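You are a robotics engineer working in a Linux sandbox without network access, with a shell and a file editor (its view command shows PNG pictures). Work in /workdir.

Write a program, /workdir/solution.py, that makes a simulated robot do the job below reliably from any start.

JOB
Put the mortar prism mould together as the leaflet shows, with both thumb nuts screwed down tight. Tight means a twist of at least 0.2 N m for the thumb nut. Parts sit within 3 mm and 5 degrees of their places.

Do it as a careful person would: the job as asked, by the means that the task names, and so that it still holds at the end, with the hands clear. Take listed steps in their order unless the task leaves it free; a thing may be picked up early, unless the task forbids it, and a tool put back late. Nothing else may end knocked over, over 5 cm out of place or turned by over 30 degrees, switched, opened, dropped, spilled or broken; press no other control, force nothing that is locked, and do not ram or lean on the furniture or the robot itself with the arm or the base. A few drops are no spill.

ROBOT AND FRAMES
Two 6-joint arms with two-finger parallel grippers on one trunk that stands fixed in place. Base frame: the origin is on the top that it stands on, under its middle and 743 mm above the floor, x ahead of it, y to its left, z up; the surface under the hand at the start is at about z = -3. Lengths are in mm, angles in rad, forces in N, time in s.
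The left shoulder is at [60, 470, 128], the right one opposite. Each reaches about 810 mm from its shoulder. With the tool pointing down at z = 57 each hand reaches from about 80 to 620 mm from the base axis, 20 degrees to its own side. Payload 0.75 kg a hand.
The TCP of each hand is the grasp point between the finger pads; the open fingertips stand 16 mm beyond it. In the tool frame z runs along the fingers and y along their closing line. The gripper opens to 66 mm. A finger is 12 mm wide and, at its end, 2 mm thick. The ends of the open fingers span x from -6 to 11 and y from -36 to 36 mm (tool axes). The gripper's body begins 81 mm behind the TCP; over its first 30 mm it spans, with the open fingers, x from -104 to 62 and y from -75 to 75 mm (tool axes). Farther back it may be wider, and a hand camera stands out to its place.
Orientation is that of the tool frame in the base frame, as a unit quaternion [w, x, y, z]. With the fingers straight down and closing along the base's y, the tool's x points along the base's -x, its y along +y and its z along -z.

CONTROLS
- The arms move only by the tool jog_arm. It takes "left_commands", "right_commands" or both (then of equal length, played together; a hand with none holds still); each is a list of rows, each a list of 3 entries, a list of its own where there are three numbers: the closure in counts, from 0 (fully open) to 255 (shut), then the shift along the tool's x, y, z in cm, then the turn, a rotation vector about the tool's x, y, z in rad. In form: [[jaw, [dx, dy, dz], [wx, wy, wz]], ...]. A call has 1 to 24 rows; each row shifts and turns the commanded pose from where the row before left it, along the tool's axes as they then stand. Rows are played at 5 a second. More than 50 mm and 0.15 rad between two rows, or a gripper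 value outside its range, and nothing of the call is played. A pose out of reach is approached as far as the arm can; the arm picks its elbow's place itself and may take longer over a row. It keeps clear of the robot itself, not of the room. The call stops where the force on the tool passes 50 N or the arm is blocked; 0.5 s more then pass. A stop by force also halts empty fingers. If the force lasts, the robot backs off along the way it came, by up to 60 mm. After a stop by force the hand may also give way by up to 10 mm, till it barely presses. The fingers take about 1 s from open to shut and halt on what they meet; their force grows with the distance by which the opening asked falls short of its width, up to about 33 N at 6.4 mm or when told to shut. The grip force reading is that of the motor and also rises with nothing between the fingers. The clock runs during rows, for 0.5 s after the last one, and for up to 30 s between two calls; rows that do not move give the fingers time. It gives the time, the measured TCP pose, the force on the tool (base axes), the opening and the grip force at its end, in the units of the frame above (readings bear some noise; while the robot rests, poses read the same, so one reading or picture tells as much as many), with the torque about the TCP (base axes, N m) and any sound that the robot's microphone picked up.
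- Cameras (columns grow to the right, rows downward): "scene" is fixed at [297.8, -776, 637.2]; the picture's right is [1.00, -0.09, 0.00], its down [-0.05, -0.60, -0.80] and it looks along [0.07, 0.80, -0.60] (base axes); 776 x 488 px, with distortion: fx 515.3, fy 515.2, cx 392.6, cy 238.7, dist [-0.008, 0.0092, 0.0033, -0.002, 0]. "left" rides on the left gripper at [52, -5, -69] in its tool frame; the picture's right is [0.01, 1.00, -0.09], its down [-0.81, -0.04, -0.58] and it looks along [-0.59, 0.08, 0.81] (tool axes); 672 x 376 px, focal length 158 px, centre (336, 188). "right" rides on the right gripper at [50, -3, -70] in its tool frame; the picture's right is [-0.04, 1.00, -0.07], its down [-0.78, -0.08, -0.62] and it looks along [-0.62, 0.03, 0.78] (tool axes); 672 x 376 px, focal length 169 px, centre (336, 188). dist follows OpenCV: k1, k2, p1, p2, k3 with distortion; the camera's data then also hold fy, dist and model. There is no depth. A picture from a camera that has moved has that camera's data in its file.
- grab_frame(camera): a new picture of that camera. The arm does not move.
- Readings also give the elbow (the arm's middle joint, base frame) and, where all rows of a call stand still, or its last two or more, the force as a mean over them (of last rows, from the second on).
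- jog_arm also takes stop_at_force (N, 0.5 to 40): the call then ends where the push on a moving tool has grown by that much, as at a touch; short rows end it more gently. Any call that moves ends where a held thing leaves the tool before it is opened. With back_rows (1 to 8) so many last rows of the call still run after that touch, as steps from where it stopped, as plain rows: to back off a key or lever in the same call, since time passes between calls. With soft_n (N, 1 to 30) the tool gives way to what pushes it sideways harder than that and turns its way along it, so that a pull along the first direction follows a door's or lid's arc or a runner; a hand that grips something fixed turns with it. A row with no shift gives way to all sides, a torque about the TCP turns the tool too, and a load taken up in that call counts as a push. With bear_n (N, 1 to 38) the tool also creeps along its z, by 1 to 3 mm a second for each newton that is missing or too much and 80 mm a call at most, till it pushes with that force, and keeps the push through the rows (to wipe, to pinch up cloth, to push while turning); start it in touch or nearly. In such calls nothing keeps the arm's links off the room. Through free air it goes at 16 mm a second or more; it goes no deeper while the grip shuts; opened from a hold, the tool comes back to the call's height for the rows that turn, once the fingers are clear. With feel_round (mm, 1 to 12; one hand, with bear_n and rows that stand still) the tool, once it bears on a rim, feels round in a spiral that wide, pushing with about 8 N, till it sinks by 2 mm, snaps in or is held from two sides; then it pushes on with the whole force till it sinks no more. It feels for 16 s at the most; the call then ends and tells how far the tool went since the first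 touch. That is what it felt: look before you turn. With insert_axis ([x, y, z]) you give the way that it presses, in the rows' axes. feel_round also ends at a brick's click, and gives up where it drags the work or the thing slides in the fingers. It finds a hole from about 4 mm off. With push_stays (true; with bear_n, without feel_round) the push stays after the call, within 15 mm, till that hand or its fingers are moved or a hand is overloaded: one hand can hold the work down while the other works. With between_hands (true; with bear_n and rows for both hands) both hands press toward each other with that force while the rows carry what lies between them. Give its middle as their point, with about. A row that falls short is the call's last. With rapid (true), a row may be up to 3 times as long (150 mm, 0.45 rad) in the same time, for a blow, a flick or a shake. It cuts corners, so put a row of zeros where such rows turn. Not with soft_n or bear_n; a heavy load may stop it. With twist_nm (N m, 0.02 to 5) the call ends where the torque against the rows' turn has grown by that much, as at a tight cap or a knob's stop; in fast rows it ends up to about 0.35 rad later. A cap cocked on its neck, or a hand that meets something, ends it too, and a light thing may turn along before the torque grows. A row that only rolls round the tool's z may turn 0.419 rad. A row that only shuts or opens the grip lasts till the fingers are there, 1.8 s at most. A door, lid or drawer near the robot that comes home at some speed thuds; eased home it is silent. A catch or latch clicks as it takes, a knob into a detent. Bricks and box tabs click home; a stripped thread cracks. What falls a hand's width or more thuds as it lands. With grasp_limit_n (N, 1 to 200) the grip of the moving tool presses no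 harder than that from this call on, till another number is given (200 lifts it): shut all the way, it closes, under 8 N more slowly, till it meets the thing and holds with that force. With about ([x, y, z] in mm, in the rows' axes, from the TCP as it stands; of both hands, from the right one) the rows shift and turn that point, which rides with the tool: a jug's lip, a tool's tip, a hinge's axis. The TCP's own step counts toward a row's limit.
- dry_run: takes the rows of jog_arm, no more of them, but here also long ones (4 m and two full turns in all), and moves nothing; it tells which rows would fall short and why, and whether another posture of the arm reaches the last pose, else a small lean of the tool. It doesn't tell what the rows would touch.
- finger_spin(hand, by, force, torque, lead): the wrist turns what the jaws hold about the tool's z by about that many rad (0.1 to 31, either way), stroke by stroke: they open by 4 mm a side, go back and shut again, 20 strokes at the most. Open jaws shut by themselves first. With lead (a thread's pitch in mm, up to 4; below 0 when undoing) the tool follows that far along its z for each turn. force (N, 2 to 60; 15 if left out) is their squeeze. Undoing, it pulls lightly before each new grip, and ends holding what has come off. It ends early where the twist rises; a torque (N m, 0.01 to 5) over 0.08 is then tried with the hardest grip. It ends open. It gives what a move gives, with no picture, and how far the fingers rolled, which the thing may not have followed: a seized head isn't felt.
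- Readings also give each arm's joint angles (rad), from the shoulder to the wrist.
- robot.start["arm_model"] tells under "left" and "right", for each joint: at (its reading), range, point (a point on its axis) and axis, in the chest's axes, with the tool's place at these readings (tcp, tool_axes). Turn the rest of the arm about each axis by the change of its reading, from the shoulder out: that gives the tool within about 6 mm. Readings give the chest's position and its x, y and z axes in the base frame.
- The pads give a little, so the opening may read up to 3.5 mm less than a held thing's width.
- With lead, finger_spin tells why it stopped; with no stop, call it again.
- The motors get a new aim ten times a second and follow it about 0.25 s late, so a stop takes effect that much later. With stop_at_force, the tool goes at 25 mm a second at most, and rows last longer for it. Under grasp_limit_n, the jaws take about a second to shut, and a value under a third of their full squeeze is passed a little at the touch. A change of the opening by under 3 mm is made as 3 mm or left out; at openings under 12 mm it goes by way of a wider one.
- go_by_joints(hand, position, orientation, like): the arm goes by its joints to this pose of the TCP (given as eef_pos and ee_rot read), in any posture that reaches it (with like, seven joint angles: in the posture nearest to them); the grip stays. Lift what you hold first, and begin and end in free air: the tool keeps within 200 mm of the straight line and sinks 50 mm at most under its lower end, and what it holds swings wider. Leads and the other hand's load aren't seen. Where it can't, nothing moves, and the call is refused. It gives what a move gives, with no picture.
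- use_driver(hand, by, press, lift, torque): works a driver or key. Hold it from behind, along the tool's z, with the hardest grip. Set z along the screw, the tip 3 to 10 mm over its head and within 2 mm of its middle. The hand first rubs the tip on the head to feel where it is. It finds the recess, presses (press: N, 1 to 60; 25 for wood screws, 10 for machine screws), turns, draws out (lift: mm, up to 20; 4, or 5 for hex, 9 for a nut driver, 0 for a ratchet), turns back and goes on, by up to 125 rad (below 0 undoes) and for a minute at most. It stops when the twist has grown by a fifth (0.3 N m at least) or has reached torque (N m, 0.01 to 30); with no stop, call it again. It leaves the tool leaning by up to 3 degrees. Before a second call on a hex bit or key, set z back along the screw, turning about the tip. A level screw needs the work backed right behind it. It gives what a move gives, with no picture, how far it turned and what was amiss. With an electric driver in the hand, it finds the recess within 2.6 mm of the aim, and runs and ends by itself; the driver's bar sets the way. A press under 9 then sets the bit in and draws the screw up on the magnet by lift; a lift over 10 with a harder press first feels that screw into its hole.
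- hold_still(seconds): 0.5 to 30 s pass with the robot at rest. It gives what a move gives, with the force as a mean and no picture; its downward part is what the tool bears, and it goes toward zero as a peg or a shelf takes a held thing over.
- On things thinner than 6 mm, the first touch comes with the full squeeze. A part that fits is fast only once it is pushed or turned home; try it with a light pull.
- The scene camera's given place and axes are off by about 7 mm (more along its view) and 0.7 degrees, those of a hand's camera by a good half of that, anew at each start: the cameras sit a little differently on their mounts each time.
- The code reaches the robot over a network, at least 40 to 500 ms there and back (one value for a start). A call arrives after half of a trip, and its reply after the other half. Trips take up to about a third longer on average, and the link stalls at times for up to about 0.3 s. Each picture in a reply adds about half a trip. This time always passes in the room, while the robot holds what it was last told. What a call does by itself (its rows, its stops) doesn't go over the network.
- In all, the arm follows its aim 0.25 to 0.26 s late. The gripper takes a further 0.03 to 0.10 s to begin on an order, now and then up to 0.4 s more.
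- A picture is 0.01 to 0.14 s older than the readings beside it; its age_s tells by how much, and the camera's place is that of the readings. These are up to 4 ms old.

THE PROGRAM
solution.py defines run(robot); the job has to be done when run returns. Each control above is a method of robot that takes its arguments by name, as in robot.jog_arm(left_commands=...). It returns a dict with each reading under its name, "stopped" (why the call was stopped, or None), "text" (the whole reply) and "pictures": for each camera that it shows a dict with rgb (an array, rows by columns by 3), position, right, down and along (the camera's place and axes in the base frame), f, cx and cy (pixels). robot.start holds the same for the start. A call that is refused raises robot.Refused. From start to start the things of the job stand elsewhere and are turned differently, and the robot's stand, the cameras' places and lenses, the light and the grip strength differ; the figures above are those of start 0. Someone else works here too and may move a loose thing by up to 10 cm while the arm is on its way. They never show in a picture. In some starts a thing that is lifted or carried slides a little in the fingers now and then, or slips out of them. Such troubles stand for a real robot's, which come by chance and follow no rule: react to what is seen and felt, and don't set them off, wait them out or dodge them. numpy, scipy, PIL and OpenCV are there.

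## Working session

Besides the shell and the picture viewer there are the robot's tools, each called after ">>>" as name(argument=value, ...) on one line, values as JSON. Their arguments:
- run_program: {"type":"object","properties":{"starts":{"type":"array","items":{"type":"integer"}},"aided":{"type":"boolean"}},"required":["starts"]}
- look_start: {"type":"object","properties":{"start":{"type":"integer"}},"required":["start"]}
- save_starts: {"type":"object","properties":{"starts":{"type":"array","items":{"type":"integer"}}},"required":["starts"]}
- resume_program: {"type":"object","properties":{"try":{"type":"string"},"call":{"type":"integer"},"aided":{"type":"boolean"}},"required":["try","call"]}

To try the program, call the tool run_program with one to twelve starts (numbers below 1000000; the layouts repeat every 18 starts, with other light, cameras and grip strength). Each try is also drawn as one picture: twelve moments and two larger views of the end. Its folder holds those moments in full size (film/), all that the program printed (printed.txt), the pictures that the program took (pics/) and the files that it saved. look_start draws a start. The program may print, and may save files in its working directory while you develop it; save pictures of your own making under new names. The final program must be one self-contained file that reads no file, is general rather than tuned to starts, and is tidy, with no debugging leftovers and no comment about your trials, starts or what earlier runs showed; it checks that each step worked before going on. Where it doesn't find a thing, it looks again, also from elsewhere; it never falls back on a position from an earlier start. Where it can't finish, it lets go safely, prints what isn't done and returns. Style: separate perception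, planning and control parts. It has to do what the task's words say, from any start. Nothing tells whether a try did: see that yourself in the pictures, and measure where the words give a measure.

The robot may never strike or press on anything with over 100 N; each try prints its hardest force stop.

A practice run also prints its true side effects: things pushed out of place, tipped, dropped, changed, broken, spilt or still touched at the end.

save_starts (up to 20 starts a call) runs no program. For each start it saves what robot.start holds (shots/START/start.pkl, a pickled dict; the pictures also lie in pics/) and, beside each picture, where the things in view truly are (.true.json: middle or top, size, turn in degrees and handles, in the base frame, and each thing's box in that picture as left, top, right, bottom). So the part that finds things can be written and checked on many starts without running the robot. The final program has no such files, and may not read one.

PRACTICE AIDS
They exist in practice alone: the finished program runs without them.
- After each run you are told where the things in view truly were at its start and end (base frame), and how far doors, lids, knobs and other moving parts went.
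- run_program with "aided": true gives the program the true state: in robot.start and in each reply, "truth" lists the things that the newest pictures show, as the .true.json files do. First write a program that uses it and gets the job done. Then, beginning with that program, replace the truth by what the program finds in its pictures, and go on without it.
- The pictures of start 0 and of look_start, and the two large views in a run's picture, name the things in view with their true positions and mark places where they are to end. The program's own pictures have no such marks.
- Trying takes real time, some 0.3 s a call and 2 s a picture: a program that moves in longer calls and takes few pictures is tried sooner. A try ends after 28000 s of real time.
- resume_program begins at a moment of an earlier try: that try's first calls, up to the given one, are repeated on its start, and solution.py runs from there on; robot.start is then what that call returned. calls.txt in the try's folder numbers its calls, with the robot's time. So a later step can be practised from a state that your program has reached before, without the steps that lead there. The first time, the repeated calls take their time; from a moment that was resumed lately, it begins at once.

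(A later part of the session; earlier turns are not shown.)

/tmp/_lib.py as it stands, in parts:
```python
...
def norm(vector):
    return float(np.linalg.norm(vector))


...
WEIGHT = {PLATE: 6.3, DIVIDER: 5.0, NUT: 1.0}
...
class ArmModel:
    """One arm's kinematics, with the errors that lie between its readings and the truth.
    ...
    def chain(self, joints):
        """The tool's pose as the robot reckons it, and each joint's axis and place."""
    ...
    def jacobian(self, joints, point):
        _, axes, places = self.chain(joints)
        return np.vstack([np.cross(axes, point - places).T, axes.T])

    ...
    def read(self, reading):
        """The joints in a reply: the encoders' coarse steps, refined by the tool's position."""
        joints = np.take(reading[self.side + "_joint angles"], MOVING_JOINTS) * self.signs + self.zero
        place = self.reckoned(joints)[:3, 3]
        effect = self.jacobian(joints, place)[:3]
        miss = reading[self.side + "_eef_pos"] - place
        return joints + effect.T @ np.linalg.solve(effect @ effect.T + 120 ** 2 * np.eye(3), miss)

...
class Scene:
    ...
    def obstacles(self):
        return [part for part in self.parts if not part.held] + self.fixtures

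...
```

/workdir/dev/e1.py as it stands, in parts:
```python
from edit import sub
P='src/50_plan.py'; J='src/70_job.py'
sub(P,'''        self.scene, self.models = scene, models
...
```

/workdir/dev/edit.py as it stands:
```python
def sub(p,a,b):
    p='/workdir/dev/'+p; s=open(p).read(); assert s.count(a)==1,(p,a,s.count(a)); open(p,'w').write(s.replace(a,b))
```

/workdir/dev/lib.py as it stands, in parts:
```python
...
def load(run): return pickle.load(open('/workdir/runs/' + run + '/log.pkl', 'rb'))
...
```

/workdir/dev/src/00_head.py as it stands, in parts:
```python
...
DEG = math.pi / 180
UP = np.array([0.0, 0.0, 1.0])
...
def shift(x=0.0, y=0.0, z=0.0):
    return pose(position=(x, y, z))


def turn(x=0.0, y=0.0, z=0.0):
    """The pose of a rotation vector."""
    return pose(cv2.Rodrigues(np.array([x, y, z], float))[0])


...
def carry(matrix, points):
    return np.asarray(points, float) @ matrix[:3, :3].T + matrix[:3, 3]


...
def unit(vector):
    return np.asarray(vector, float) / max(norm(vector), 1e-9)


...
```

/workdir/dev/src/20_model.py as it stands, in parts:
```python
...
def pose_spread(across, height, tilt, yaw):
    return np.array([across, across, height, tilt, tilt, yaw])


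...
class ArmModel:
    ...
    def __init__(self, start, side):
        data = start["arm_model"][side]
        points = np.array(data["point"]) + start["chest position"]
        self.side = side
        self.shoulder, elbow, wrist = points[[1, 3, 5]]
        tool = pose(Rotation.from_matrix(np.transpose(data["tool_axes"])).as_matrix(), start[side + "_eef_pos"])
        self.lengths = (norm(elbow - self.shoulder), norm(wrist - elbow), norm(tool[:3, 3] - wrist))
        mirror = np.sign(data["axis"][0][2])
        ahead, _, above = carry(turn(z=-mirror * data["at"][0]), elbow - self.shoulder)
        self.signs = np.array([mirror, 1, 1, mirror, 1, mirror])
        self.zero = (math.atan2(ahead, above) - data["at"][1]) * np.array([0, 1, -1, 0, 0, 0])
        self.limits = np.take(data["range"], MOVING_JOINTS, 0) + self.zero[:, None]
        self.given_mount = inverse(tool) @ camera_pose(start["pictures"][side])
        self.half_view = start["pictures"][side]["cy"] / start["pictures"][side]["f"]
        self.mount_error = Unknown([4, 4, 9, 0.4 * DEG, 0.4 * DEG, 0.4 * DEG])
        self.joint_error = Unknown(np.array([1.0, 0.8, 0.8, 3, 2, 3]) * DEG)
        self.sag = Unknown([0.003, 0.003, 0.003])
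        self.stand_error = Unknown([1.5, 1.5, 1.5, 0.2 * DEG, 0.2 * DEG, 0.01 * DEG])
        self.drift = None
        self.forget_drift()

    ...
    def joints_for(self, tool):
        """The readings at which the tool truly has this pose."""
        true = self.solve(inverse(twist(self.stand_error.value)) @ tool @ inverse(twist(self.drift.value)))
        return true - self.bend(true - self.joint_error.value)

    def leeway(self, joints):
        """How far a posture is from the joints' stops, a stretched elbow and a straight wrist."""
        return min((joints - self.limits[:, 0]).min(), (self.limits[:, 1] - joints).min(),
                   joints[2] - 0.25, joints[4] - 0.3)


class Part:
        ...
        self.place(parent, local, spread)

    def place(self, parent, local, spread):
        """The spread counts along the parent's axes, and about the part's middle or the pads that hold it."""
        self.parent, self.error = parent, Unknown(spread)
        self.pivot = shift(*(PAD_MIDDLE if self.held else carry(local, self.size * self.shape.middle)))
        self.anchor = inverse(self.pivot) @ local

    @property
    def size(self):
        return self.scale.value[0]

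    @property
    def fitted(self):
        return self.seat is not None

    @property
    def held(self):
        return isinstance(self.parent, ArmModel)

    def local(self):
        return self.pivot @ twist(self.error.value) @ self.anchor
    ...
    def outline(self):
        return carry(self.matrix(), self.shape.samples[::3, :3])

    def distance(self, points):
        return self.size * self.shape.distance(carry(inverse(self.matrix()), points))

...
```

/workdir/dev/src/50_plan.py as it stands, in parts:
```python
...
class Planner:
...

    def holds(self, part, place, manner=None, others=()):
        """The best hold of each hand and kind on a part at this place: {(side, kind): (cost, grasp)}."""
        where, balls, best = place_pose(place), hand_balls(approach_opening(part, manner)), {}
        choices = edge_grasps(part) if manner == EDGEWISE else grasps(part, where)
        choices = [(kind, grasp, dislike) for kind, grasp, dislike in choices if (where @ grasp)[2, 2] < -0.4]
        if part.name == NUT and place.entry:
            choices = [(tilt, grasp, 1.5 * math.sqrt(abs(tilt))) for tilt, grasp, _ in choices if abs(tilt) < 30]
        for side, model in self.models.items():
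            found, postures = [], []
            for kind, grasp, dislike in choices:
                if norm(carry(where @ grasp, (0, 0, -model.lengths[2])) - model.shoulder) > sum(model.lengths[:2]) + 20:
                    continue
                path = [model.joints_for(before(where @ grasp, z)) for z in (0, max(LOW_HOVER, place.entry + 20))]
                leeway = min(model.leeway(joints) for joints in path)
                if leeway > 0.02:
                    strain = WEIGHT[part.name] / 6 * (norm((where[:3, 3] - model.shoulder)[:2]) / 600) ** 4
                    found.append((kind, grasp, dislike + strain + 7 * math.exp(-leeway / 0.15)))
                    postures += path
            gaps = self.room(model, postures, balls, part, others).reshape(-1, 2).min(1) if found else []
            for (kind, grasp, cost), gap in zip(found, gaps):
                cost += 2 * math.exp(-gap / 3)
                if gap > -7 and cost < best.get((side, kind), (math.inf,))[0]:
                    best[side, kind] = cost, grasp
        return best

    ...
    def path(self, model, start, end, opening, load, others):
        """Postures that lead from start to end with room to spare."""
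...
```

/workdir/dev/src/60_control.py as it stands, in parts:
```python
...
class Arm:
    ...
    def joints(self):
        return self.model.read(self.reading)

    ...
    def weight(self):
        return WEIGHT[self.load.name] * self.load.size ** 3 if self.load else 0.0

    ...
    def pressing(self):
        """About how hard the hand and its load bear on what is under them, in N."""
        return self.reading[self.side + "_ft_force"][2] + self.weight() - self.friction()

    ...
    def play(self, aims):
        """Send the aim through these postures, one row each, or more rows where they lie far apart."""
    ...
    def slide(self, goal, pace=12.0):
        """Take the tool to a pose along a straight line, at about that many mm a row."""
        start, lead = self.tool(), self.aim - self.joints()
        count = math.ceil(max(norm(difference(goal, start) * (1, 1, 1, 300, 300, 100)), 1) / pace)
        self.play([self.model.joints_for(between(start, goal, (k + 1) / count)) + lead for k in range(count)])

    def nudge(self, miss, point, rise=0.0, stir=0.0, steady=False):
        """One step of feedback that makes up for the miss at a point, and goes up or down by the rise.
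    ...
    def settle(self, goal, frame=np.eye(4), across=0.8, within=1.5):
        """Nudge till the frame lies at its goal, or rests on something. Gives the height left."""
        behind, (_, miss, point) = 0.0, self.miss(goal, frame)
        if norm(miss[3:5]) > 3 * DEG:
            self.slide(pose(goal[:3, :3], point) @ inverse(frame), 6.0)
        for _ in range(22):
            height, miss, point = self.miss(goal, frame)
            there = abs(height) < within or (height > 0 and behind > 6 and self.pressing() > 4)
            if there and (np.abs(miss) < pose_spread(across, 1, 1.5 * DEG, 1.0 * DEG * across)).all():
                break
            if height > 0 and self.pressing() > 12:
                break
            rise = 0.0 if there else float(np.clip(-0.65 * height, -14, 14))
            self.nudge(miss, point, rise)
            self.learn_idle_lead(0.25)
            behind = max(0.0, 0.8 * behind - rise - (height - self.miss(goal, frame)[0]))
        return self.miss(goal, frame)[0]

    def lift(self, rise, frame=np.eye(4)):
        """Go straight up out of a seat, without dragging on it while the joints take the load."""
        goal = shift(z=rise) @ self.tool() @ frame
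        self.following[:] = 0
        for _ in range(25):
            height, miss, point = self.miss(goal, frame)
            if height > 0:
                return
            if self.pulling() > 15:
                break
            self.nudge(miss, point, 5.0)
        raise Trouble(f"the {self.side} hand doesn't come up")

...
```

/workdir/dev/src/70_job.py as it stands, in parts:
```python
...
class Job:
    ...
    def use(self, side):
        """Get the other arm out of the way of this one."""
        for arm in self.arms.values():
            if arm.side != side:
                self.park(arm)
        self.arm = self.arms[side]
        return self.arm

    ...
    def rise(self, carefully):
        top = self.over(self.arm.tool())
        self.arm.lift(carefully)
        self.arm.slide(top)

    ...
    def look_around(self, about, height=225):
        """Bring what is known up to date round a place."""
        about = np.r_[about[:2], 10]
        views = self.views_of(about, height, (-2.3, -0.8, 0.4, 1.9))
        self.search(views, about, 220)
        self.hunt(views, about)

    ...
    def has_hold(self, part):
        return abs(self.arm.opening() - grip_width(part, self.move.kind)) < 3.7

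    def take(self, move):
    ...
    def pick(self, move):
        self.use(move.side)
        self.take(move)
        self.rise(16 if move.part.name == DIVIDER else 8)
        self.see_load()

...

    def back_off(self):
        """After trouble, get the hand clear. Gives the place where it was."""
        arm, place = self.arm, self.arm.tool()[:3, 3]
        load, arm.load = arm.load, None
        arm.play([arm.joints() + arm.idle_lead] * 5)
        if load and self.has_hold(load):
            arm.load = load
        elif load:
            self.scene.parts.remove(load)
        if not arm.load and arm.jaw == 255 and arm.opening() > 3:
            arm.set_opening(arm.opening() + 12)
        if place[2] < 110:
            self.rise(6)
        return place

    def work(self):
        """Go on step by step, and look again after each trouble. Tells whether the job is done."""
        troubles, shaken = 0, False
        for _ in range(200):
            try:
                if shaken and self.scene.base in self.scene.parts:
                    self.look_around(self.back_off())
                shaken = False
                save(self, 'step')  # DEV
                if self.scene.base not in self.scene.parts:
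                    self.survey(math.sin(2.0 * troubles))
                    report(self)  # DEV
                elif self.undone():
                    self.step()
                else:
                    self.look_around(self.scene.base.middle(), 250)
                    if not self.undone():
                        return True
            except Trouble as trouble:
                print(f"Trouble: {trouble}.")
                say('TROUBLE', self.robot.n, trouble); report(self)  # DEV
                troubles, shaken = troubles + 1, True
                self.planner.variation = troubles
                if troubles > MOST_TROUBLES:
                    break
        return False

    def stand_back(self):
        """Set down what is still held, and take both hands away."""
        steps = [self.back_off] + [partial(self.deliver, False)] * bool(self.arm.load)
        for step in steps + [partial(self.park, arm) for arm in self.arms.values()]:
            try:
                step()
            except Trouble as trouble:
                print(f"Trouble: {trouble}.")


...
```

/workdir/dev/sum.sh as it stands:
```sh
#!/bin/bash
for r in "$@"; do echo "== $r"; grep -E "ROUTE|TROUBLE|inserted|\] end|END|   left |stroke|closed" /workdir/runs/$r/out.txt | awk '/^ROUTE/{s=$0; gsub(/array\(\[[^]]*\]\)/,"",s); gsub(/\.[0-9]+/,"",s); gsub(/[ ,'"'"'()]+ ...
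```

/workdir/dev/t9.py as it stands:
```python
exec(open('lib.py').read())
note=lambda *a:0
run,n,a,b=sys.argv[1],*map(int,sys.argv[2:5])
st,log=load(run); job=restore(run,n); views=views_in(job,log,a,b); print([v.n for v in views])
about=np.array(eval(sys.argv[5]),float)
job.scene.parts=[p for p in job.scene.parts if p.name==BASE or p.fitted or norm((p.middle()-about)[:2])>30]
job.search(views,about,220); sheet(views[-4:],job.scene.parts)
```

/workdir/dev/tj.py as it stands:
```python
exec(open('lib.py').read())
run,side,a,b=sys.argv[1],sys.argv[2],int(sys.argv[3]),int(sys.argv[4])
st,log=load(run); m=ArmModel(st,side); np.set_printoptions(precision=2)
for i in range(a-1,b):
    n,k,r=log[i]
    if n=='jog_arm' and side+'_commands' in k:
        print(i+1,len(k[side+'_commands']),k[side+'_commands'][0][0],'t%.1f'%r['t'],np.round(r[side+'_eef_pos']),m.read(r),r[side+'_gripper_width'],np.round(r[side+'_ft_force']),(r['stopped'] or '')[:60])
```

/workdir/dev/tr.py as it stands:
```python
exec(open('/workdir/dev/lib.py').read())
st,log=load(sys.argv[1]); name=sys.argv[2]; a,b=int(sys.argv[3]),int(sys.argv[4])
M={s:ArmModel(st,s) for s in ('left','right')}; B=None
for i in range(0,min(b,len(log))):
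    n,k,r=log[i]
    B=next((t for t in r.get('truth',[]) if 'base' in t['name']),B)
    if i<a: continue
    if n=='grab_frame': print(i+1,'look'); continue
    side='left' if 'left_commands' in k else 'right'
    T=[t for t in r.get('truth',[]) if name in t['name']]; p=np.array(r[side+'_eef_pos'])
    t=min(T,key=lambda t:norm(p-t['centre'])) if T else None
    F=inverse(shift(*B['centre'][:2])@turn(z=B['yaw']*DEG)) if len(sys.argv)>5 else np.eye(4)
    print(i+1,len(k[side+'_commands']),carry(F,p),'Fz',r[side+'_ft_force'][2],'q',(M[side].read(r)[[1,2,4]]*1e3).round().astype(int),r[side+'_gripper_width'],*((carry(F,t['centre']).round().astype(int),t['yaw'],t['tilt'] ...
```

```bash
cd /workdir/dev; ./sum.sh 027_start32 027_start34 027_start35 027_start62 027_start63 027_start65 | cut -c1-220
```

```text
== 027_start32

end plate 45 [ 341 -280 9] [ right 1 10 ]: <TROUBLE 65 the right arm was stopped in row 6 (right hand): the held thing left the tool; >
end plate 79 [ 342 -287 9] [ right 1 10 ]: in0.9 L0.89
end plate 130 [ 470 -141 9] [ right 0 0 left 1 30 ]: in2.0 L0.87
end plate 182 [402 -73 9] [ left 1 30 ]: <TROUBLE 219 the left arm was stopped in row 1 (left hand): the held thing left the tool; t>
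thumb nut 234 [442 207 6] [ left -60 left 0 ]: in-0.7 L0.78
thumb nut 290 [380 108 14] [ left 0 ]: in5.8 S5.7/t0.0 L0.82
thumb nut 452 [479 303 2] [ left 90 left -45 right 0 ]: in3.5 L0.82
thumb nut 493 [139 268 2 ] [ left -45 right 0 ]: in1.2 L0.81
thumb nut 536 [218 -7 29] [ right 0 ]: in5.3 S5.7/t0.3 L0.86
divider 732 [287 359 20] [ left 0 10 ]: in0.4 L0.78
divider 789 [301 232 19] [ left 0 10 ]: in-0.4 L0.89
divider 842 [291 315 21] [ left 0 10 ]: in-0.1 L0.87
divider 899 [297 275 19] [ left 0 10 ]: in0.2 L0.87 <END True [] 967 1173.0 real 1215>
== 027_start34

end plate 45 [ 274 -261 12] [ right 1 10 ]: in0.4 L0.87
end plate 100 [ 431 -185 12] [ right 0 -20 ]: in0.1 L0.88
thumb nut 158 [448 -12 4] [ right -60 left 0 ]: in-0.4 L0.71
thumb nut 203 [207 0 32] [ left 0 ]: in6.2 S5.7/t0.2 L0.80
thumb nut 388 [477 429 7] [ left -90 left -60 left 0 ]: in1.7 L0.70
thumb nut 430 [135 211 4] [ left -60 left 0 ]: in0.2 L0.56
thumb nut 469 [187 117 32] [ left 0 ]: in5.7 S3.9/t0.4 L0.82
divider 666 [296 385 23 ] [ left 0 10 ]: E5.0 NOT33.0 in0.7 L0.80
divider 747 [297 339 23] [ left 0 10 ]: in-0.3 L0.81
divider 800 [297 293 23] [ left 0 10 ]: E4.5 NOT33.2 in-0.2 L0.81
divider 878 [308 246 22] [ left 0 10 ]: in-1.1 L0.77 <END True [] 948 1266.6 real 1350>
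== 027_start35

end plate 45 [ 238 -167 9] [ right 0 -10 ]: in1.4 L0.87
end plate 93 [ 193 -368 9] [ right 0 20 ]: in1.3 L0.87
thumb nut 143 [446 409 4] [ left -52 left 0 ]: <TROUBLE 175 the left arm doesn't follow its aim>
thumb nut 193 [445 408 5] [ left -52 left 0 ]: in1.3 L0.75
thumb nut 234 [159 84 15. ] [ left 0 ]: in6.0 S5.7/t0.2 L0.84
thumb nut 493 [497 246 5] [ left -60 right 0 ]: in-0.8 L0.83
thumb nut 536 [125 -79 15. ] [ right 0 ]: in6.9 S5.7/t0.8 L0.79
divider 800 [318 355 19] [ left 0 10 ]: E18.0 E7.75 NOT25.9 <TROUBLE 850 the divider doesn't go into its place> in-0.5 L0.88
divider 888 [147 168 9] [ left 0 20 ]: in-0.4 L0.89
divider 947 [306 269 19] [ left 0 10 ]: in1.7 L0.87
divider 999 [309 312 19] [ left 0 20 ]: in-0.2 L0.89
divider 1054 [302 224 19] [ left 0 10 ]: in0.1 L0.86 <END True [] 1123 1512.9 real 1548>
== 027_start62

end plate 45 [ 340 -375 8] [ right 0 10 ]: in0.8 L0.89
end plate 98 [ 330 -281 8] [ right 1 0 ]: in0.0 L0.87
thumb nut 146 [492 128 4] [ left 60 right 0 ]: in-1.4 L0.82
thumb nut 203 [288 -46 28 ] [ right 0 ]: in6.3 S5.7/t0.8 L0.84
thumb nut 381 [382 337 -0] [ left 90 left -52 left 0 ]: in-2.8 L0.82
thumb nut 426 [173 80 1] [ left -60 left 0 ]: in-2.3 L0.74
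thumb nut 469 [148 140 14 ] [ left 0 ]: in6.5 S5.7/t0.4 L0.86
divider 641 [304 283 16] [ left 0 20 ]: E9.0 E4.75 NOT30.8 <TROUBLE 687 the divider doesn't go into its place> in-2.4 L0.88
divider 727 [135 196 8] [ left 0 20 ]: E-3.25 E3.25 in-0.4 L0.86
divider 785 [309 235 16 ] [ left 0 20 ]: E11.25 E4.0 NOT29.3 <TROUBLE 840 the divider doesn't go into its place> in-4.3 L0.86
divider 878 [329 428 8] [ left 0 20 ]: E4.75 NOT34.3 E-4.25 NOT35.5 in3.2 L0.82
divider 978 [309 189 17] [ left 0 20 ]: E3.75 in-0.9 L0.85
divider 1036 [308 144 17] [ left 0 30 ]: E9.0 E3.0 NOT29.0 <TROUBLE 1089 the divider doesn't go into its place> in-4.1 L0.83
divider 1131 [118 247 8] [ left 0 30 ]: in-1.1 L0.88 <END True [] 1202 1382.7 real 1469>
== 027_start63

end plate 44 [ 263 -388 11] [ right 0 10 ]: in1.7 L0.87
end plate 89 [ 258 -315 11] [ right 1 10 ]: in0.5 L0.89
thumb nut 137 [396 86 4] [ left -60 left 0 ]: in-1.3 L0.71
thumb nut 185 [464 209 17] [ left 0 ]: in10.4 S5.7/t0.3 L0.81
thumb nut 435 [173 307 14] [ left 90 right -60 right 0 ]: in-1.9 L0.82
thumb nut 482 [120 -89 3] [ right -60 right 0 ]: in0.3 L0.74
thumb nut 534 [ 250 -116 31] [ right 0 ]: in10.5 S5.7/t0.1 L0.74
divider 765 [218 276 22] [ left 0 20 ]: in0.6 L0.83
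divider 822 [226 226 22] [ left 0 20 ]: in0.4 L0.86
divider 877 [222 176 21] [ left 0 40 ]: in0.2 L0.75
divider 937 [224 127 21] [ left 0 20 ]: in-0.6 L0.89 <END True [] 1015 1402.2 real 1467>
== 027_start65

end plate 45 [ 352 -280 7] [ right 0 10 ]: in1.0 L0.90
end plate 95 [ 206 -244 7] [ right 0 10 ]: in0.0 L0.92
thumb nut 148 [279 385 -0] [ left -60 left 0 ]: in-1.5 L0.74
thumb nut 191 [455 250 12 ] [ left 0 ]: in7.0 S5.7/t0.6 L0.84
thumb nut 371 [372 221 1] [ left -60 right 0 ]: in-1.1 L0.75
thumb nut 413 [291 -22 12 ] [ right 0 ]: in7.0 S5.7/t0.4 L0.81
divider 602 [189 293 16] [ left 0 10 ]: in0.0 L0.88
divider 660 [189 249 16] [ left 0 20 ]: in-0.2 L0.88
divider 717 [190 206 16] [ left 0 10 ]: in0.2 L0.88
divider 772 [190 162 16] [ left 0 20 ]: in-0.4 L0.88 <END True [] 853 1233.4 real 1252>
```

```bash
cd /workdir/dev; cat > e8.py <<'E'
exec(open('lib.py').read())
def moment(m,q,W):
    T,ax,pl=m.chain(q); out=np.array([math.cos(q[0]),math.sin(q[0]),0]); re,rw,rt=[(p-m.shoulder)@out/1000 for p in (pl[2],pl[4],T[:3,3])]
    return 8.1*re+8.6*rw+(2.9+W)*rt, rt*1000
for f in sorted(glob.glob('../runs/02[2-7]*/log.pkl')+glob.glob('../runs/01[0-7]*start[2379]/log.pkl')+glob.glob('../runs/010*13/log.pkl')):
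    run=f.split('/')[2]; st,log=load(run); R=[]
    for side in ('left','right'):
        m=ArmModel(st,side); prev=None
        for i,(n,k,r) in enumerate(log):
            if n!='jog_arm' or side+'_commands' not in k: continue
            q=m.read(r); w=r[side+'_gripper_width']; p=np.array(r[side+'_eef_pos'])
            if prev is not None and 8<w<13 and p[2]>50 and q[1]<prev[1]-.008:
                t=min([t for t in r.get('truth',[]) if 'plate' in t['name'] or 'divider' in t['name']] or [dict(name='',centre=0)],key=lambda t:norm(p-t['centre']))
                W=6.3*(w/10.9)**3 if 'plate' in t['name'] else 5*(w/9.6)**3
                if t['name'] and norm(p-t['centre'])<40: R.append((*moment(m,prev,W),W,prev[1],i+1))
            prev=q
    R.sort(reverse=True)
    if R and R[0][0]>11.3: print(run,' | '.join('M%.2f r%.0f W%.1f q%.2f #%d'%x for x in R[:2]),flush=True)
st,log=load('027_start33'); m=ArmModel(st,'left'); print('fail',[moment(m,m.read(log[i-1][2]),6.3*(10.4/10.9)**3) for i in (114,122,130,147)])
E
timeout 570 python3 e8.py; python3 tj.py 027_start33 left 151 171 | cut -c1-110 | awk 'NR%3==0'
```

```text
153 1 255 t239.7 [473. -26.  68.] [-0.88  1.19  0.32  0.02  1.31  0.63] 10.4 [-13.  15. -10.] 
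157 5 255 t244.4 [464. -13.  54.] [-0.88  1.19  0.36  0.01  1.36  0.95] 10.4 [-9. 11. -6.] 
160 1 255 t246.8 [463. -12.  48.] [-0.88  1.21  0.34  0.01  1.38  0.95] 10.4 [ -0.   1. -11.] 
163 1 255 t249.5 [463. -12.  40.] [-0.88  1.21  0.36  0.01  1.36  0.95] 10.4 [ 2. -1. -3.] stopped in row 1 (l
167 1 255 t252.9 [464. -13.  44.] [-0.88  1.21  0.34  0.01  1.37  0.96] 10.4 [-0. -2. -7.] 
170 9 255 t257.2 [456.   1.  34.] [-0.87  1.23  0.33  0.02  1.45  0.95] 10.4 [-15.  20.  -7.] stopped in row 5Traceback (most recent call last):
  File "/workdir/dev/e8.py", line 8, in <module>
    m=ArmModel(st,side); prev=None
  File "/tmp/_lib.py", line 380, in __init__
    self.given_mount = inverse(tool) @ camera_pose(start["pictures"][side])
                                                   ~~~~~~~~~~~~~~~~~^^^^^^
KeyError: 'left'
```

```bash
cd /workdir/dev; sed -i "s/^    for side in ('left','right'):/    if st['t']>1: continue\n    for side in ('left','right'):/" e8.py; timeout 570 python3 e8.py
```

```text
022_start2 M11.81 r571 W4.8 q1.23 #1243 | M11.13 r562 W4.8 q0.96 #1167
023_start30 M12.15 r585 W5.8 q1.07 #776 | M12.10 r583 W5.8 q1.05 #778
023_start31 M12.13 r577 W6.0 q1.05 #701 | M11.98 r570 W6.0 q1.01 #703
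023_start46 M11.38 r574 W5.0 q0.99 #852 | M9.70 r448 W6.0 q0.72 #109
024_start37 M11.90 r580 W5.8 q0.99 #1135 | M11.79 r562 W5.8 q1.02 #809
026_start45 M11.63 r529 W6.4 q0.95 #811 | M11.25 r509 W7.8 q0.73 #394
026_start47 M11.62 r564 W5.3 q1.05 #193 | M11.51 r562 W5.3 q1.00 #195
027_start32 M11.66 r641 W4.7 q1.00 #205 | M11.52 r638 W4.7 q0.93 #207
027_start62 M11.62 r621 W5.0 q0.95 #1097 | M11.61 r622 W5.0 q0.95 #1088
027_start63 M13.19 r636 W6.5 q1.12 #981 | M13.13 r634 W6.5 q1.11 #964
fail [(np.float64(12.804868714730912), np.float64(671.1610765128167)), (np.float64(12.809688052349747), np.float64(666.6062712504923)), (np.float64(12.659651374793551), np.float64(647.6288493340982)), (np.float64(12.694575381116419), np.float64(644.0316318870011))]
```

```bash
cd /workdir/dev; cat > tq.py <<'E'
exec(open('lib.py').read())
def tq(run,side,a,b):
    st,log=load(run); m=ArmModel(st,side); out=[]
    for i in range(a-1,b):
        n,k,r=log[i]
        if n=='jog_arm' and side+'_commands' in k:
            q=m.read(r); J=m.jacobian(q,np.array(r[side+'_eef_pos'])); t=J[:3].T@r[side+'_ft_force']/1000+J[3:].T@r[side+'_moment']
            out.append('%d q%.3f %.1f/%.1f'%(i+1,q[1],t[1],t[2]))
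    print(run,' | '.join(out))
a=sys.argv[1:]
for i in range(0,len(a),4): tq(a[i],a[i+1],int(a[i+2]),int(a[i+3]))
E
python3 tq.py 027_start33 left 93 148 027_start63 left 952 985 027_start33 right 56 78 027_start32 left 198 218
```

```text
027_start33 93 q1.123 0.9/2.5 | 95 q1.123 -1.4/-3.2 | 96 q1.122 -1.4/-3.8 | 97 q1.120 -1.0/-4.2 | 98 q1.109 -1.3/-4.6 | 100 q1.104 -0.3/-3.7 | 101 q1.104 -1.4/-2.1 | 102 q1.118 -2.1/-1.5 | 103 q1.136 -2.3/-1.5 | 104 q1.138 -1.4/-0.4 | 105 q1.140 1.7/4.2 | 106 q1.140 0.8/2.3 | 107 q1.140 4.8/6.2 | 108 q1.140 4.1/3.8 | 109 q1.141 6.4/5.2 | 110 q1.140 6.9/5.0 | 111 q1.141 5.3/-0.0 | 112 q1.141 5.7/-0.6 | 113 q1.141 8.9/2.7 | 114 q1.141 8.0/-1.0 | 115 q1.144 1.5/0.8 | 117 q1.144 2.0/1.2 | 118 q1.144 5.1/5.5 | 119 q1.144 6.7/5.2 | 120 q1.144 7.2/4.2 | 121 q1.144 7.6/4.6 | 122 q1.144 9.8/0.7 | 123 q1.148 1.7/0.8 | 125 q1.149 1.9/0.9 | 126 q1.148 4.4/3.6 | 127 q1.148 6.5/6.5 | 128 q1.149 5.0/4.3 | 129 q1.149 6.8/7.0 | 130 q1.149 3.3/2.9 | 132 q1.150 2.8/2.7 | 133 q1.163 7.0/7.5 | 134 q1.165 2.5/-0.3 | 135 q1.166 7.5/5.6 | 136 q1.166 5.2/1.0 | 137 q1.166 5.6/0.5 | 138 q1.166 4.6/-3.2 | 139 q1.165 2.2/0.9 | 141 q1.165 1.8/0.6 | 142 q1.180 6.8/7.1 | 143 q1.182 1.8/-1.1 | 144 q1.182 3.4/-2.0 | 145 q1.181 4.0/-1.7 | 146 q1.181 3.2/-4.5 | 147 q1.181 7.1/0.0 | 148 q1.183 3.4/3.0
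027_start63 952 q0.555 3.6/2.4 | 953 q0.550 4.7/3.3 | 954 q0.532 3.9/2.1 | 955 q0.524 4.1/2.2 | 956 q0.440 4.0/2.4 | 958 q0.422 4.1/2.8 | 959 q1.088 5.7/6.6 | 960 q1.114 2.9/3.0 | 961 q1.121 1.1/-2.8 | 962 q1.111 0.9/-3.9 | 964 q1.101 1.0/-4.1 | 965 q1.091 3.5/-0.5 | 966 q1.090 4.5/1.8 | 967 q1.091 4.7/2.8 | 968 q1.090 6.4/6.2 | 969 q1.090 5.0/6.6 | 970 q1.091 5.0/5.9 | 971 q1.103 5.9/7.3 | 972 q1.107 5.8/7.2 | 974 q1.114 6.3/7.3 | 975 q1.115 4.4/4.8 | 976 q1.117 5.7/7.0 | 977 q1.119 0.2/-1.5 | 978 q1.121 0.8/-2.4 | 980 q1.122 0.6/-4.2 | 981 q1.100 1.0/-4.9 | 983 q1.098 0.3/-4.8 | 984 q1.098 -0.2/-5.1 | 985 q1.098 1.4/-2.5
027_start33 56 q-0.012 -0.9/-1.2 | 57 q-0.000 -0.7/-1.1 | 58 q-0.000 -0.3/-0.8 | 59 q-0.001 -0.8/-1.0 | 60 q-0.004 1.8/0.7 | 61 q-0.027 2.4/1.9 | 62 q-0.039 2.6/3.0 | 63 q-0.207 2.3/3.0 | 65 q0.254 2.7/5.0 | 66 q0.284 1.1/1.5 | 67 q0.306 0.8/0.2 | 68 q0.319 0.6/0.4 | 69 q0.322 1.1/0.2 | 71 q0.339 1.2/0.5 | 72 q0.346 1.1/0.5 | 74 q0.348 1.0/0.3 | 75 q0.349 0.7/0.4 | 76 q0.353 0.6/0.4 | 77 q0.360 0.4/0.4 | 78 q0.365 1.1/0.9
027_start32 198 q1.014 -1.7/-2.0 | 199 q1.014 3.5/5.1 | 200 q1.014 4.3/4.4 | 201 q1.014 6.2/5.6 | 202 q1.014 6.0/2.1 | 203 q1.008 7.2/4.1 | 204 q1.000 7.2/4.0 | 205 q0.931 7.1/4.1 | 207 q0.825 2.0/-3.3 | 208 q0.717 2.0/-2.8 | 209 q0.716 0.4/-0.7 | 210 q0.728 0.3/-0.4 | 211 q0.744 0.7/-0.1 | 212 q0.753 0.9/0.1 | 214 q0.763 0.5/-0.0 | 215 q0.763 1.0/-0.4 | 217 q0.763 1.2/-0.9 | 218 q0.763 -0.6/-1.2
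```

```bash
cd /workdir/dev; python3 tr.py 027_start62 divider 652 687 | cut -d' ' -f1-30 | sed -E 's/q \[[^]]*\]//' | cut -c1-100; awk '/ROUTE divider 641/,/TROUBLE 687/' ../runs/027_start62/out.txt | grep -vE "swung|nudge|ins h" | cut -c1-120;  python3 tr.py 027_start35 divider 812 850 | sed -E 's/q \[[^]]*\]//' | cut -c1-100 | awk 'NR%2'
```

```text
653 1 [308.5 281.1  33.3] Fz 3.4  30.0 [306 283  21] 0.0 0
654 1 [308.5 281.1  33.3] Fz 1.4  30.0 [306 283  21] 0.0 0
655 2 [308.5 281.1  33.3] Fz 2.1  9.6 [306 283  21] 0.0 0
656 1 [308.5 281.1  33.4] Fz -4.9  9.6 [306 283  21] 0.0 0
657 1 [309.9 280.5  36.4] Fz -9.1  9.6 [307 282  24] 0.0 1
658 1 [310.4 280.4  39.6] Fz -10.6  9.6 [308 282  27] 0.0 1
659 1 [309.6 280.6  45.3] Fz -10.9  9.6 [307 282  33] 0.0 1
660 1 [311.9 279.2  48.3] Fz -10.4  9.6 [310 281  36] 0.0 1
661 1 [310.  279.8  55.8] Fz -10.7  9.6 [308 281  44] 0.0 1
662 5 [307.3 282.5 108.9] Fz -10.2  9.6 [305 284  97] 0.0 0
663 look
664 4 [303.9 284.  134.9] Fz -11.3  9.6 [302 286 123] 1.0 0
665 24 [357.7 140.8 140.5] Fz -6.5  9.6 [359 140 129] -107.0 20
666 24 [328.5 -35.2 145.9] Fz -7.9  9.6 [332 -39 129] 144.0 2
667 4 [329.5 -38.5 125.5] Fz -1.1  9.6 [333 -43 109] 144.0 2
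668 1 [324.1 -37.3 108.7] Fz -1.0  9.6 [327 -41  92] 143.0 0
669 1 [324.2 -39.1 101.8] Fz -0.7  9.6 [327 -42  85] 143.0 0
670 look
671 1 [320.7 -38.2  92.6] Fz -1.3  9.6 [324 -42  76] 143.0 0
672 1 [322.1 -39.5  93.2] Fz -1.4  9.6 [325 -43  76] 143.0 1
673 look
674 1 [322.6 -40.5  93.3] Fz -1.8  9.6 [325 -44  76] 143.0 1
675 1 [323.5 -39.4  91.2] Fz -0.2  9.6 [326 -43  74] 143.0 1
676 1 [323.3 -39.7  89. ] Fz -1.0  9.6 [326 -43  72] 143.0 1
677 1 [322.9 -39.2  82.5] Fz -3.3  9.6 [326 -43  65] 143.0 1
678 1 [323.2 -39.8  82.3] Fz -0.5  9.6 [326 -44  65] 143.0 1
679 1 [322.6 -39.9  77.3] Fz -2.7  9.6 [326 -44  60] 143.0 5
680 look
681 1 [322.4 -40.5  77.3] Fz -5.2  9.6 [326 -44  60] 143.0 5
682 1 [323.7 -41.9  81.1] Fz -7.9  9.6 [327 -46  64] 143.0 5
683 1 [322.7 -40.2  80.6] Fz -8.6  9.6 [326 -44  63] 143.0 4
684 1 [323.1 -41.6  83.8] Fz -8.9  9.6 [326 -45  66] 143.0 5
685 1 [322.9 -40.5  90. ] Fz -10.6  9.6 [326 -44  73] 143.0 5
686 1 [322.9 -40.2  96. ] Fz -11.8  9.6 [326 -44  79] 143.0 5
687 1 [322.8 -39.4 100.8] Fz -10.1  9.6 [326 -43  84] 143.0 5
ROUTE divider 641 [304.61 283.04  16.55] [('left', (0, 20), array([323., -43.,   3.]))]
  [061] pick 0.83 [-1.0 0.8 0.2 | 0.01 0.00 0.05] [-0.4 -0.1 1.4 | 0.05 -0.02 0.02]
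  [062] pick 0.74 [-1.4 1.0 0.1 | 0.02 0.05 -0.02] [-0.4 -0.1 1.1 | -0.01 0.02 -0.01]
   closed 9.6 9.656599699610457 [0.0 -0.2 0.3 | 0.29 0.07 -0.09]
  [063] load 0.67 [-0.0 0.2 -0.0 | 0.02 -0.00 -0.28] 9.6
SAVED 663 t=797 real 882
DELIVER divider 663 [('left', (0, 20), array([323., -43.,   3.]))]
  [064] end 9.0
  [065] load 0.65 [-0.0 0.1 -0.0 | -0.00 -0.00 0.33] 9.6
  [066] bearings 0.80 [-1.0 0.1 -0.0 | -0.01 -0.00 -0.01] [0.5 -0.3 0.0 | 0.13 -0.27 0.02]
  [067] load 0.68 [-0.0 0.1 -0.0 | -0.00 -0.00 -0.09] 9.6
  [068] bearings 0.78 [-0.3 0.1 -0.0 | -0.00 -0.00 -0.03] [0.1 -0.1 0.1 | 0.12 -0.18 0.04]
  [069] end 4.75
   not inserted 30.8
TROUBLE 687 the divider doesn't go into its place
813 1 [320.9 360.1  29.2] Fz 1.9  29.4 [319 357  20] -5.0 0
815 1 [320.2 360.   29.2] Fz -4.1  9.1 [319 358  20] -5.0 1
817 1 [321.8 359.5  36.9] Fz -10.7  9.1 [321 357  28] -5.0 1
819 1 [319.6 359.6  48.7] Fz -11.1  9.1 [317 357  24] -5.0 1
821 look
823 1 [397.4  92.8 118.7] Fz -7.9  9.1 [394  95  95] -36.0 2
825 look
827 1 [394.8  87.4  96. ] Fz -3.4  9.1 [392  89  73] -37.0 2
829 1 [396.6  85.6  95.4] Fz 0.3  9.1 [393  87  72] -37.0 1
831 1 [396.7  87.8  90.2] Fz -3.4  9.1 [394  89  67] -36.0 2
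833 1 [395.4  85.2  90. ] Fz -4.2  9.1 [392  87  66] -37.0 1
835 1 [396.8  86.1  89.8] Fz -1.4  9.1 [394  88  66] -37.0 1
837 1 [396.5  86.6  87.7] Fz 1.3  9.1 [393  88  64] -37.0 2
839 look
841 1 [394.6  87.1  76.5] Fz 2.8  9.4 [390  90  53] -37.0 8
843 1 [394.7  88.1  76.7] Fz -7.2  9.1 [390  91  53] -37.0 8
845 1 [396.3  84.6  78.9] Fz -9.1  9.1 [392  87  55] -37.0 7
847 1 [395.5  86.4  89.4] Fz -9.6  9.1 [391  89  66] -37.0 7
849 1 [394.2  87.4 100.6] Fz -8.4  9.1 [390  90  77] -37.0 8
```

```bash
cd /workdir/dev; cat > bm.py <<'E'
exec(open('lib.py').read())
for run in sys.argv[1:]:
    st,log=load(run); last={}; out=''
    for i,(n,k,r) in enumerate(log):
        for t in r.get('truth',[]):
            if t['name'] in ('mould base','leaflet'):
                c=np.r_[t['centre'][:2],t['yaw']]
                if t['name'] not in last or np.abs(c-last[t['name']]).max()>2: out+=' #%d %s%s'%(i+1,t['name'][0],c.astype(int).tolist()); last[t['name']]=c
    print(run,out)
E
python3 bm.py 027_start35; awk '/ROUTE thumb nut 143/,/TROUBLE 175/' ../runs/027_start35/out.txt | sed -E 's/array\(\[([^]]*)\]\)/\1/g' | cut -c1-150 | tail -32
```

```text
027_start35  #1 m[348, 23, -39] #7 l[657, -39, -88] #598 m[347, 26, -39] #739 m[350, 28, -38] #933 m[350, 32, -38] #937 m[349, 35, -38] #1099 m[346, 38, -37]
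ROUTE thumb nut 143 [446.35 409.22   4.46] [('left', -52, 125.,  93.,  -9.), ('left', 0, 264.,  88.,   9.)]
       swung right [-0.3  -0.19  1.83  0.    1.51 -0.3 ] [289.7 -538.3 197.2 | -3.02 179.73 5.02]
       swung left [ 0.09  0.65  1.33 -0.39  1.56 -0.86] [458.2 429.6 86.2 | 71.67 -131.25 21.49]
  [016] pick 0.81 [0.1 0.8 -0.7 | -1.00 0.67 -0.96] [0.6 -0.0 -1.3 | 0.01 -0.02 -0.01]
       nudge [1.3 0.2 -0.0 | -0.59 0.58 -0.83] rise -14.0 stir 0.0 z 76.1 press -1.2 [0.5 0.7 0.2] [-3.  2.  5. 11. -2.  2.]
       nudge [-0.9 1.3 -0.0 | -0.05 0.41 -0.56] rise -14.0 stir 0.0 z 62.9 press -0.8 [0.5 0.9 0.6] [-3.  1.  7. 13. -2. -2.]
       nudge [3.9 1.1 -0.0 | 0.11 -1.07 0.02] rise -12.0 stir 0.0 z 50.6 press -0.7 [0.5 1.  0.4] [ -1.  -2.  15.  10. -10.   4.]
       nudge [1.0 0.4 -0.0 | -0.40 -0.60 -0.05] rise -3.9 stir 0.0 z 46.3 press -1.6 [0.3 1.  0.2] [ 0. -4. 20. 11. -9.  7.]
  [017] pick 0.76 [-0.3 0.5 -1.1 | -1.17 0.79 -1.09] [0.9 0.0 -2.1 | -0.02 0.21 -0.03]
       nudge [-0.3 -0.0 -0.0 | -0.49 -0.63 -0.22] rise -14.0 stir 0.0 z 34.3 press -2.3 [0.3 0.8 0.7] [-0.  3.  8. 10.  0. -2.]
       nudge [6.8 0.3 -0.0 | -0.25 -1.62 0.22] rise -14.0 stir 0.0 z 17.5 press -2.2 [0.3 0.9 0.6] [-1. -2. 10.  9. -6.  6.]
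       nudge [1.3 -0.8 -0.0 | -0.71 -0.50 -0.44] rise -4.8 stir 0.0 z 13.5 press -2.1 [0.3 0.9 0.2] [ 2. -0. 14.  6. -7.  7.]
       nudge [-0.3 0.8 -0.0 | -0.44 0.23 0.24] rise -2.3 stir 0.0 z 10.5 press -1.0 [0.2 0.9 0.7] [ 4. -1. 12. 13. -4. -1.]
       nudge [0.8 1.4 -0.0 | -0.22 -0.04 0.15] rise 0.0 stir 0.0 z 9.2 press 0.5 [0.2 1.  0.6] [  6.  -3.  11.  16. -12.  -4.]
       nudge [1.5 0.9 0.0 | -0.30 -0.26 0.21] rise 0.0 stir 0.0 z 9.1 press 2.4 [0.1 1.  0.5] [  8.  -3.  10.  18. -16.  -7.]
       nudge [1.4 1.0 0.0 | -0.32 -0.19 0.19] rise 0.0 stir 0.0 z 9.1 press 4.5 [0.  0.9 0.4] [ 10.  -3.  10.  21. -20.  -9.]
       nudge [1.4 1.0 0.0 | -0.32 -0.19 0.19] rise 0.0 stir 0.0 z 9.1 press 4.8 [0.  0.8 0.4] [ 12.  -2.   9.  25. -24. -12.]
       nudge [1.4 1.0 0.0 | -0.32 -0.19 0.19] rise 0.0 stir 0.0 z 9.1 press 6.1 [0.  0.6 0.2] [ 15.  -1.   8.  26. -27. -16.]
       nudge [1.3 1.1 0.0 | -0.44 -0.09 0.27] rise 0.0 stir 0.0 z 9.1 press 8.6 [0.  0.3 0.2] [ 19.   0.   7.  29. -31. -21.]
       nudge [1.2 1.1 0.0 | -0.51 -0.06 0.36] rise 0.0 stir 0.0 z 9.1 press 9.5 [0.  0.2 0.1] [ 24.   2.   6.  33. -35. -23.]
       nudge [1.3 1.2 0.0 | -0.60 -0.20 0.13] rise 0.0 stir 0.0 z 9.1 press 9.5 [0.  0.1 0.1] [ 28.   4.   5.  38. -40. -25.]
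       nudge [1.3 1.2 0.0 | -0.60 -0.20 0.13] rise 0.0 stir 0.0 z 9.2 press 12.4 [0.  0.  0.1] [ 35.   7.   4.  39. -42. -23.]
       nudge [1.2 1.4 0.0 | -0.90 -0.21 0.12] rise 0.0 stir 0.0 z 9.2 press 13.9 [0. 0. 0.] [ 41.  10.   3.  45. -47. -27.]
       nudge [1.2 1.4 0.0 | -0.90 -0.21 0.12] rise 0.0 stir 0.0 z 9.2 press 15.5 [0. 0. 0.] [ 47.  13.   1.  50. -51. -30.]
       nudge [1.4 1.4 0.0 | -0.90 -0.21 0.10] rise 0.0 stir 0.0 z 9.2 press 18.9 [0. 0. 0.] [ 52.  17.  -1.  55. -56. -28.]
       nudge [1.4 1.4 0.0 | -0.97 -0.31 -0.09] rise 0.0 stir 0.0 z 9.2 press 20.3 [0. 0. 0.] [ 58.  21.  -3.  56. -60. -26.]
       nudge [1.4 1.4 0.0 | -0.97 -0.31 -0.09] rise 0.0 stir 0.0 z 9.2 press 22.2 [0. 0. 0.] [ 64.  25.  -5.  56. -60. -25.]
       nudge [1.4 1.5 0.0 | -0.97 -0.31 -0.09] rise 0.0 stir 0.0 z 9.2 press 23.2 [0.  0.1 0.2] [ 71.  28.  -6.  57. -61. -24.]
       nudge [1.2 1.5 0.0 | -0.97 -0.32 -0.06] rise 0.0 stir 0.0 z 9.4 press 24.4 [0.  0.  0.3] [ 77.  31.  -6.  57. -59. -24.]
       nudge [1.1 1.5 0.0 | -0.97 -0.27 -0.07] rise 0.0 stir 0.0 z 9.4 press 25.0 [0.  0.  0.3] [ 83.  34.  -7.  57. -58. -25.]
   gave in [-2. -1.  2.  1. -5.  0.]
TROUBLE 175 the left arm doesn't follow its aim
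```

```bash
cd /workdir/dev; cat > /tmp/ed.py <<'E'
from edit import sub
sub('src/20_model.py','''    def leeway(self, joints):''','''    def burden(self, joints, weight):
        """About how far the shoulder's load is over what it lifts with ease, in N m."""
        tool, _, places = self.chain(joints)
        radii = (np.array([places[2], places[4], tool[:3, 3]]) - self.shoulder) @ turn(z=joints[0])[:3, 0] / 1000
        return radii @ (8.1, 8.6, 2.9 + weight) - self.strength

    def leeway(self, joints):''')
sub('src/20_model.py','''        self.drift = None
''','''        self.strength = 11.3
        self.drift = None
''')
sub('src/20_model.py','''    @property
    def fitted(self):''','''    @property
    def weight(self):
        return WEIGHT[self.name] * self.size ** 3

    @property
    def fitted(self):''')
sub('src/60_control.py','''        return WEIGHT[self.load.name] * self.load.size ** 3 if self.load else 0.0''','''        return self.load.weight if self.load else 0.0''')
sub('src/50_plan.py','''                    strain = WEIGHT[part.name] / 6 * (norm((where[:3, 3] - model.shoulder)[:2]) / 600) ** 4
''','''                    strain = 3 * math.exp(model.burden(path[0], part.weight) / 0.7)
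''')
sub('src/60_control.py','''            there = abs(height) < within or (height > 0 and behind > 6 and self.pressing() > 4)
            if there and (np.abs(miss) < pose_spread(across, 1, 1.5 * DEG, 1.0 * DEG * across)).all():
                break
            if height > 0 and self.pressing() > 12:
                break
''','''            touching = self.pressing() > 4
            there = abs(height) < within or (height > 0 and behind > 6 and touching)
            if there and (np.abs(miss) < (1 + 1.5 * touching) * pose_spread(across, 1, 1.5 * DEG, across * DEG)).all():
                break
            if height > -within and self.pressing() > 12:
                break
''')
sub('src/50_plan.py','''    def holds(self, part, place, manner=None, others=()):''','''    def drawn_in(self, model, tool, load):
        """This pose of a tool, drawn toward the shoulder till that can lift the load, as far as the way is free."""
        inward = shift(*10 * unit((model.shoulder - tool[:3, 3]) * (1, 1, 0)))
        points = carry(tool, load.outline()) + 3 * UP
        while model.burden(model.joints_for(tool), load.weight) > 0.2:
            points = carry(inward, points)
            if min(thing.distance(points).min() for thing in self.scene.obstacles()) < 2:
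                break
            tool = inward @ tool
        return tool

    def holds(self, part, place, manner=None, others=()):''')
sub('src/70_job.py','''        self.use(move.side)
        self.take(move)
        self.rise(''','''        arm = self.use(move.side)
        self.take(move)
        arm.drag(self.planner.drawn_in(arm.model, arm.tool(), move.part))
        self.rise(''')
sub('src/60_control.py','''    def lift(self, rise, frame=np.eye(4)):''','''    def drag(self, goal):
        """Take most of a standing load's weight and slide it along the bench."""
        if norm((goal - self.tool())[:2, 3]) > 1:
            for _ in range(3):
                self.nudge(np.zeros(6), self.tool()[:3, 3], 5.0, steady=True)
            self.slide(goal, 6.0)

    def lift(self, rise, frame=np.eye(4)):''')
sub('src/70_job.py','''    def back_off(self):
        """After trouble, get the hand clear. Gives the place where it was."""
        arm, place = self.arm, self.arm.tool()[:3, 3]
        load, arm.load = arm.load, None
        arm.play([arm.joints() + arm.idle_lead] * 5)
        if load and self.has_hold(load):
            arm.load = load
        elif load:
            self.scene.parts.remove(load)
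''','''    def back_off(self, keep_load):
        """After trouble, get the hand clear; a load that isn't kept is set down right there. Gives that place."""
        arm, place = self.arm, self.arm.tool()[:3, 3]
        load, arm.load = arm.load, None
        self.scene.parts = [part for part in self.scene.parts if part is not load]
        arm.play([arm.joints() + arm.idle_lead] * 5)
        if load and self.has_hold(load) and keep_load:
            arm.load = load
            self.scene.parts.append(load)
        elif load and self.has_hold(load):
            arm.model.strength -= 0.5 * (arm.model.burden(arm.joints(), load.weight) > -0.5)
            height = carry(arm.tool(), load.outline())[:, 2].min() - self.scene.bench.height.value[0]
            arm.settle(shift(z=-height) @ arm.tool(), across=5.0)
''')
sub('src/70_job.py','''        troubles, shaken = 0, False
''','''        troubles, in_a_row = 0, 0
''')
sub('src/70_job.py','''                if shaken and self.scene.base in self.scene.parts:
                    self.look_around(self.back_off())
                shaken = False
''','''                if in_a_row and self.scene.base in self.scene.parts:
                    self.look_around(self.back_off(in_a_row < 2))
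                in_a_row = 0
''')
sub('src/70_job.py','''                troubles, shaken = troubles + 1, True
''','''                troubles, in_a_row = troubles + 1, in_a_row + 1
''')
sub('src/70_job.py','''        steps = [self.back_off] + [partial(self.deliver, False)] * bool(self.arm.load)
''','''        steps = [partial(self.back_off, True), partial(self.deliver, False)] * bool(self.arm.load) + [partial(self.back_off, False)]
''')
E
PYTHONPATH=. python3 /tmp/ed.py; python3 t9.py 026_start47 661 686 697 191,205,18 | cut -c1-220; cat src/00_head.py
```

```text
[691, 693, 695, 697]
     review base None [160.   -25.87   3.78] 0.82 [0.1 0.4 0.0 | -0.01 -0.01 0.05]
     review end plate 1 [ 155.52 -113.07   22.49] 0.65 [0.0 0.2 0.0 | 0.01 -0.01 -0.01]
     review divider 2 [135.9  -25.25  22.79] 0.88 [0.1 0.1 0.0 | 0.32 0.00 -0.07]
     review thumb nut None [365.24 229.33   8.34] 0.88 [-0.0 -0.7 0.8 | 0.02 0.18 0.31]
     review thumb nut None [271.69 357.92   4.97] 0.83 [0.7 0.2 1.2 | -0.48 -0.93 -0.96]
     review end plate 0 [164.19  60.7   23.3 ] 0.88 [0.1 -0.1 0.1 | 0.03 0.04 -0.01]
     review divider None [344.59   5.58  -5.43] 0.65 [2.0 -0.2 -1.3 | 0.61 -0.79 0.41]
   search False ['divider'] 15 [('d', 0.38, [192.0, 167.0, 4.0]), ('d', 0.34, [178.0, 116.0, 9.0]), ('d', 0.31, [173.0, 116.0, 8.0])]
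   search True ['divider'] 43 [('d', 0.65, [196.0, 158.0, -5.0]), ('d', 0.65, [196.0, 158.0, -5.0]), ('d', 0.64, [198.0, 157.0, -7.0])]
     new divider [195.62 157.75  -5.08] lean 90 novelty 1.00 0.67
     review base None [160.07 -25.89   3.8 ] 0.82 [0.1 0.1 0.0 | -0.00 -0.01 0.02]
     review end plate 1 [ 155.61 -113.07   22.52] 0.65 [0.0 0.2 0.0 | 0.01 -0.01 -0.02]
     review divider 2 [135.96 -25.29  22.81] 0.88 [-0.0 0.2 0.0 | 0.27 0.00 -0.02]
     review thumb nut None [364.79 229.42   8.93] 0.88 [-0.4 0.1 0.6 | -0.00 0.27 -0.05]
     review thumb nut None [271.58 357.79   5.39] 0.82 [-0.1 -0.1 0.4 | -0.21 -0.40 -0.35]
     review end plate 0 [164.22  60.68  23.3 ] 0.88 [-0.0 -0.0 0.1 | 0.03 0.03 -0.03]
     review divider None [344.96   4.97  -6.22] 0.67 [0.4 -0.6 -0.8 | 0.59 -0.11 -0.06]
     review divider None [195.4  157.94  -4.56] 0.70 [-0.2 0.2 0.5 | -0.21 -0.04 -0.01]
"""Assemble the mortar prism mould: two end plates, two thumb nuts, four dividers.

The file has five parts: geometry and models, perception, planning, control, and the job.
Lengths are in mm and angles in rad; poses are 4 x 4 matrices in the robot's base frame.
"""
import contextlib
import itertools
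import math
from collections import defaultdict, namedtuple
from functools import cached_property, partial

import cv2
import numpy as np
from scipy.spatial.transform import Rotation

DEG = math.pi / 180
UP = np.array([0.0, 0.0, 1.0])


class Trouble(Exception):
    """A step did not work as it should."""


# ======================================================================================
# Geometry and models
# ======================================================================================

def pose(rotation=np.eye(3), position=(0, 0, 0)):
    matrix = np.eye(4)
    matrix[:3, :3] = rotation
    matrix[:3, 3] = position
    return matrix


def shift(x=0.0, y=0.0, z=0.0):
    return pose(position=(x, y, z))


def turn(x=0.0, y=0.0, z=0.0):
    """The pose of a rotation vector."""
    return pose(cv2.Rodrigues(np.array([x, y, z], float))[0])


def down(yaw=0.0):
    """A tool that points straight down."""
    return turn(z=yaw) @ turn(y=math.pi)


def twist(six):
    """The pose of a shift and a rotation vector."""
    return pose(cv2.Rodrigues(np.array(six[3:], float))[0], six[:3])


def inverse(matrix):
    return np.linalg.inv(matrix)


def carry(matrix, points):
    return np.asarray(points, float) @ matrix[:3, :3].T + matrix[:3, 3]


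def rotation_vector(matrix):
    return Rotation.from_matrix(matrix[:3, :3]).as_rotvec()


def difference(goal, now):
    """Shift and rotation vector, in base axes, that lead from one pose to another."""
    return np.r_[goal[:3, 3] - now[:3, 3], rotation_vector(goal[:3, :3] @ now[:3, :3].T)]


def between(start, end, share):
    step = difference(end, start) * share
    return pose(turn(*step[3:])[:3, :3] @ start[:3, :3], start[:3, 3] + step[:3])


def along(start, end):
    """The frame at the start of a line, with x along it and z as upright as can be."""
    x = unit(np.subtract(end, start))
    y = unit(np.cross(UP, x))
    return pose(np.column_stack([x, y, np.cross(x, y)]), start)


def norm(vector):
    return float(np.linalg.norm(vector))


def unit(vector):
    return np.asarray(vector, float) / max(norm(vector), 1e-9)


def heading(vector):
    return math.atan2(vector[1], vector[0])


def lean(matrix):
    """Angle between a pose's z axis and the vertical."""
    return math.acos(np.clip(matrix[2, 2], -1, 1))
```

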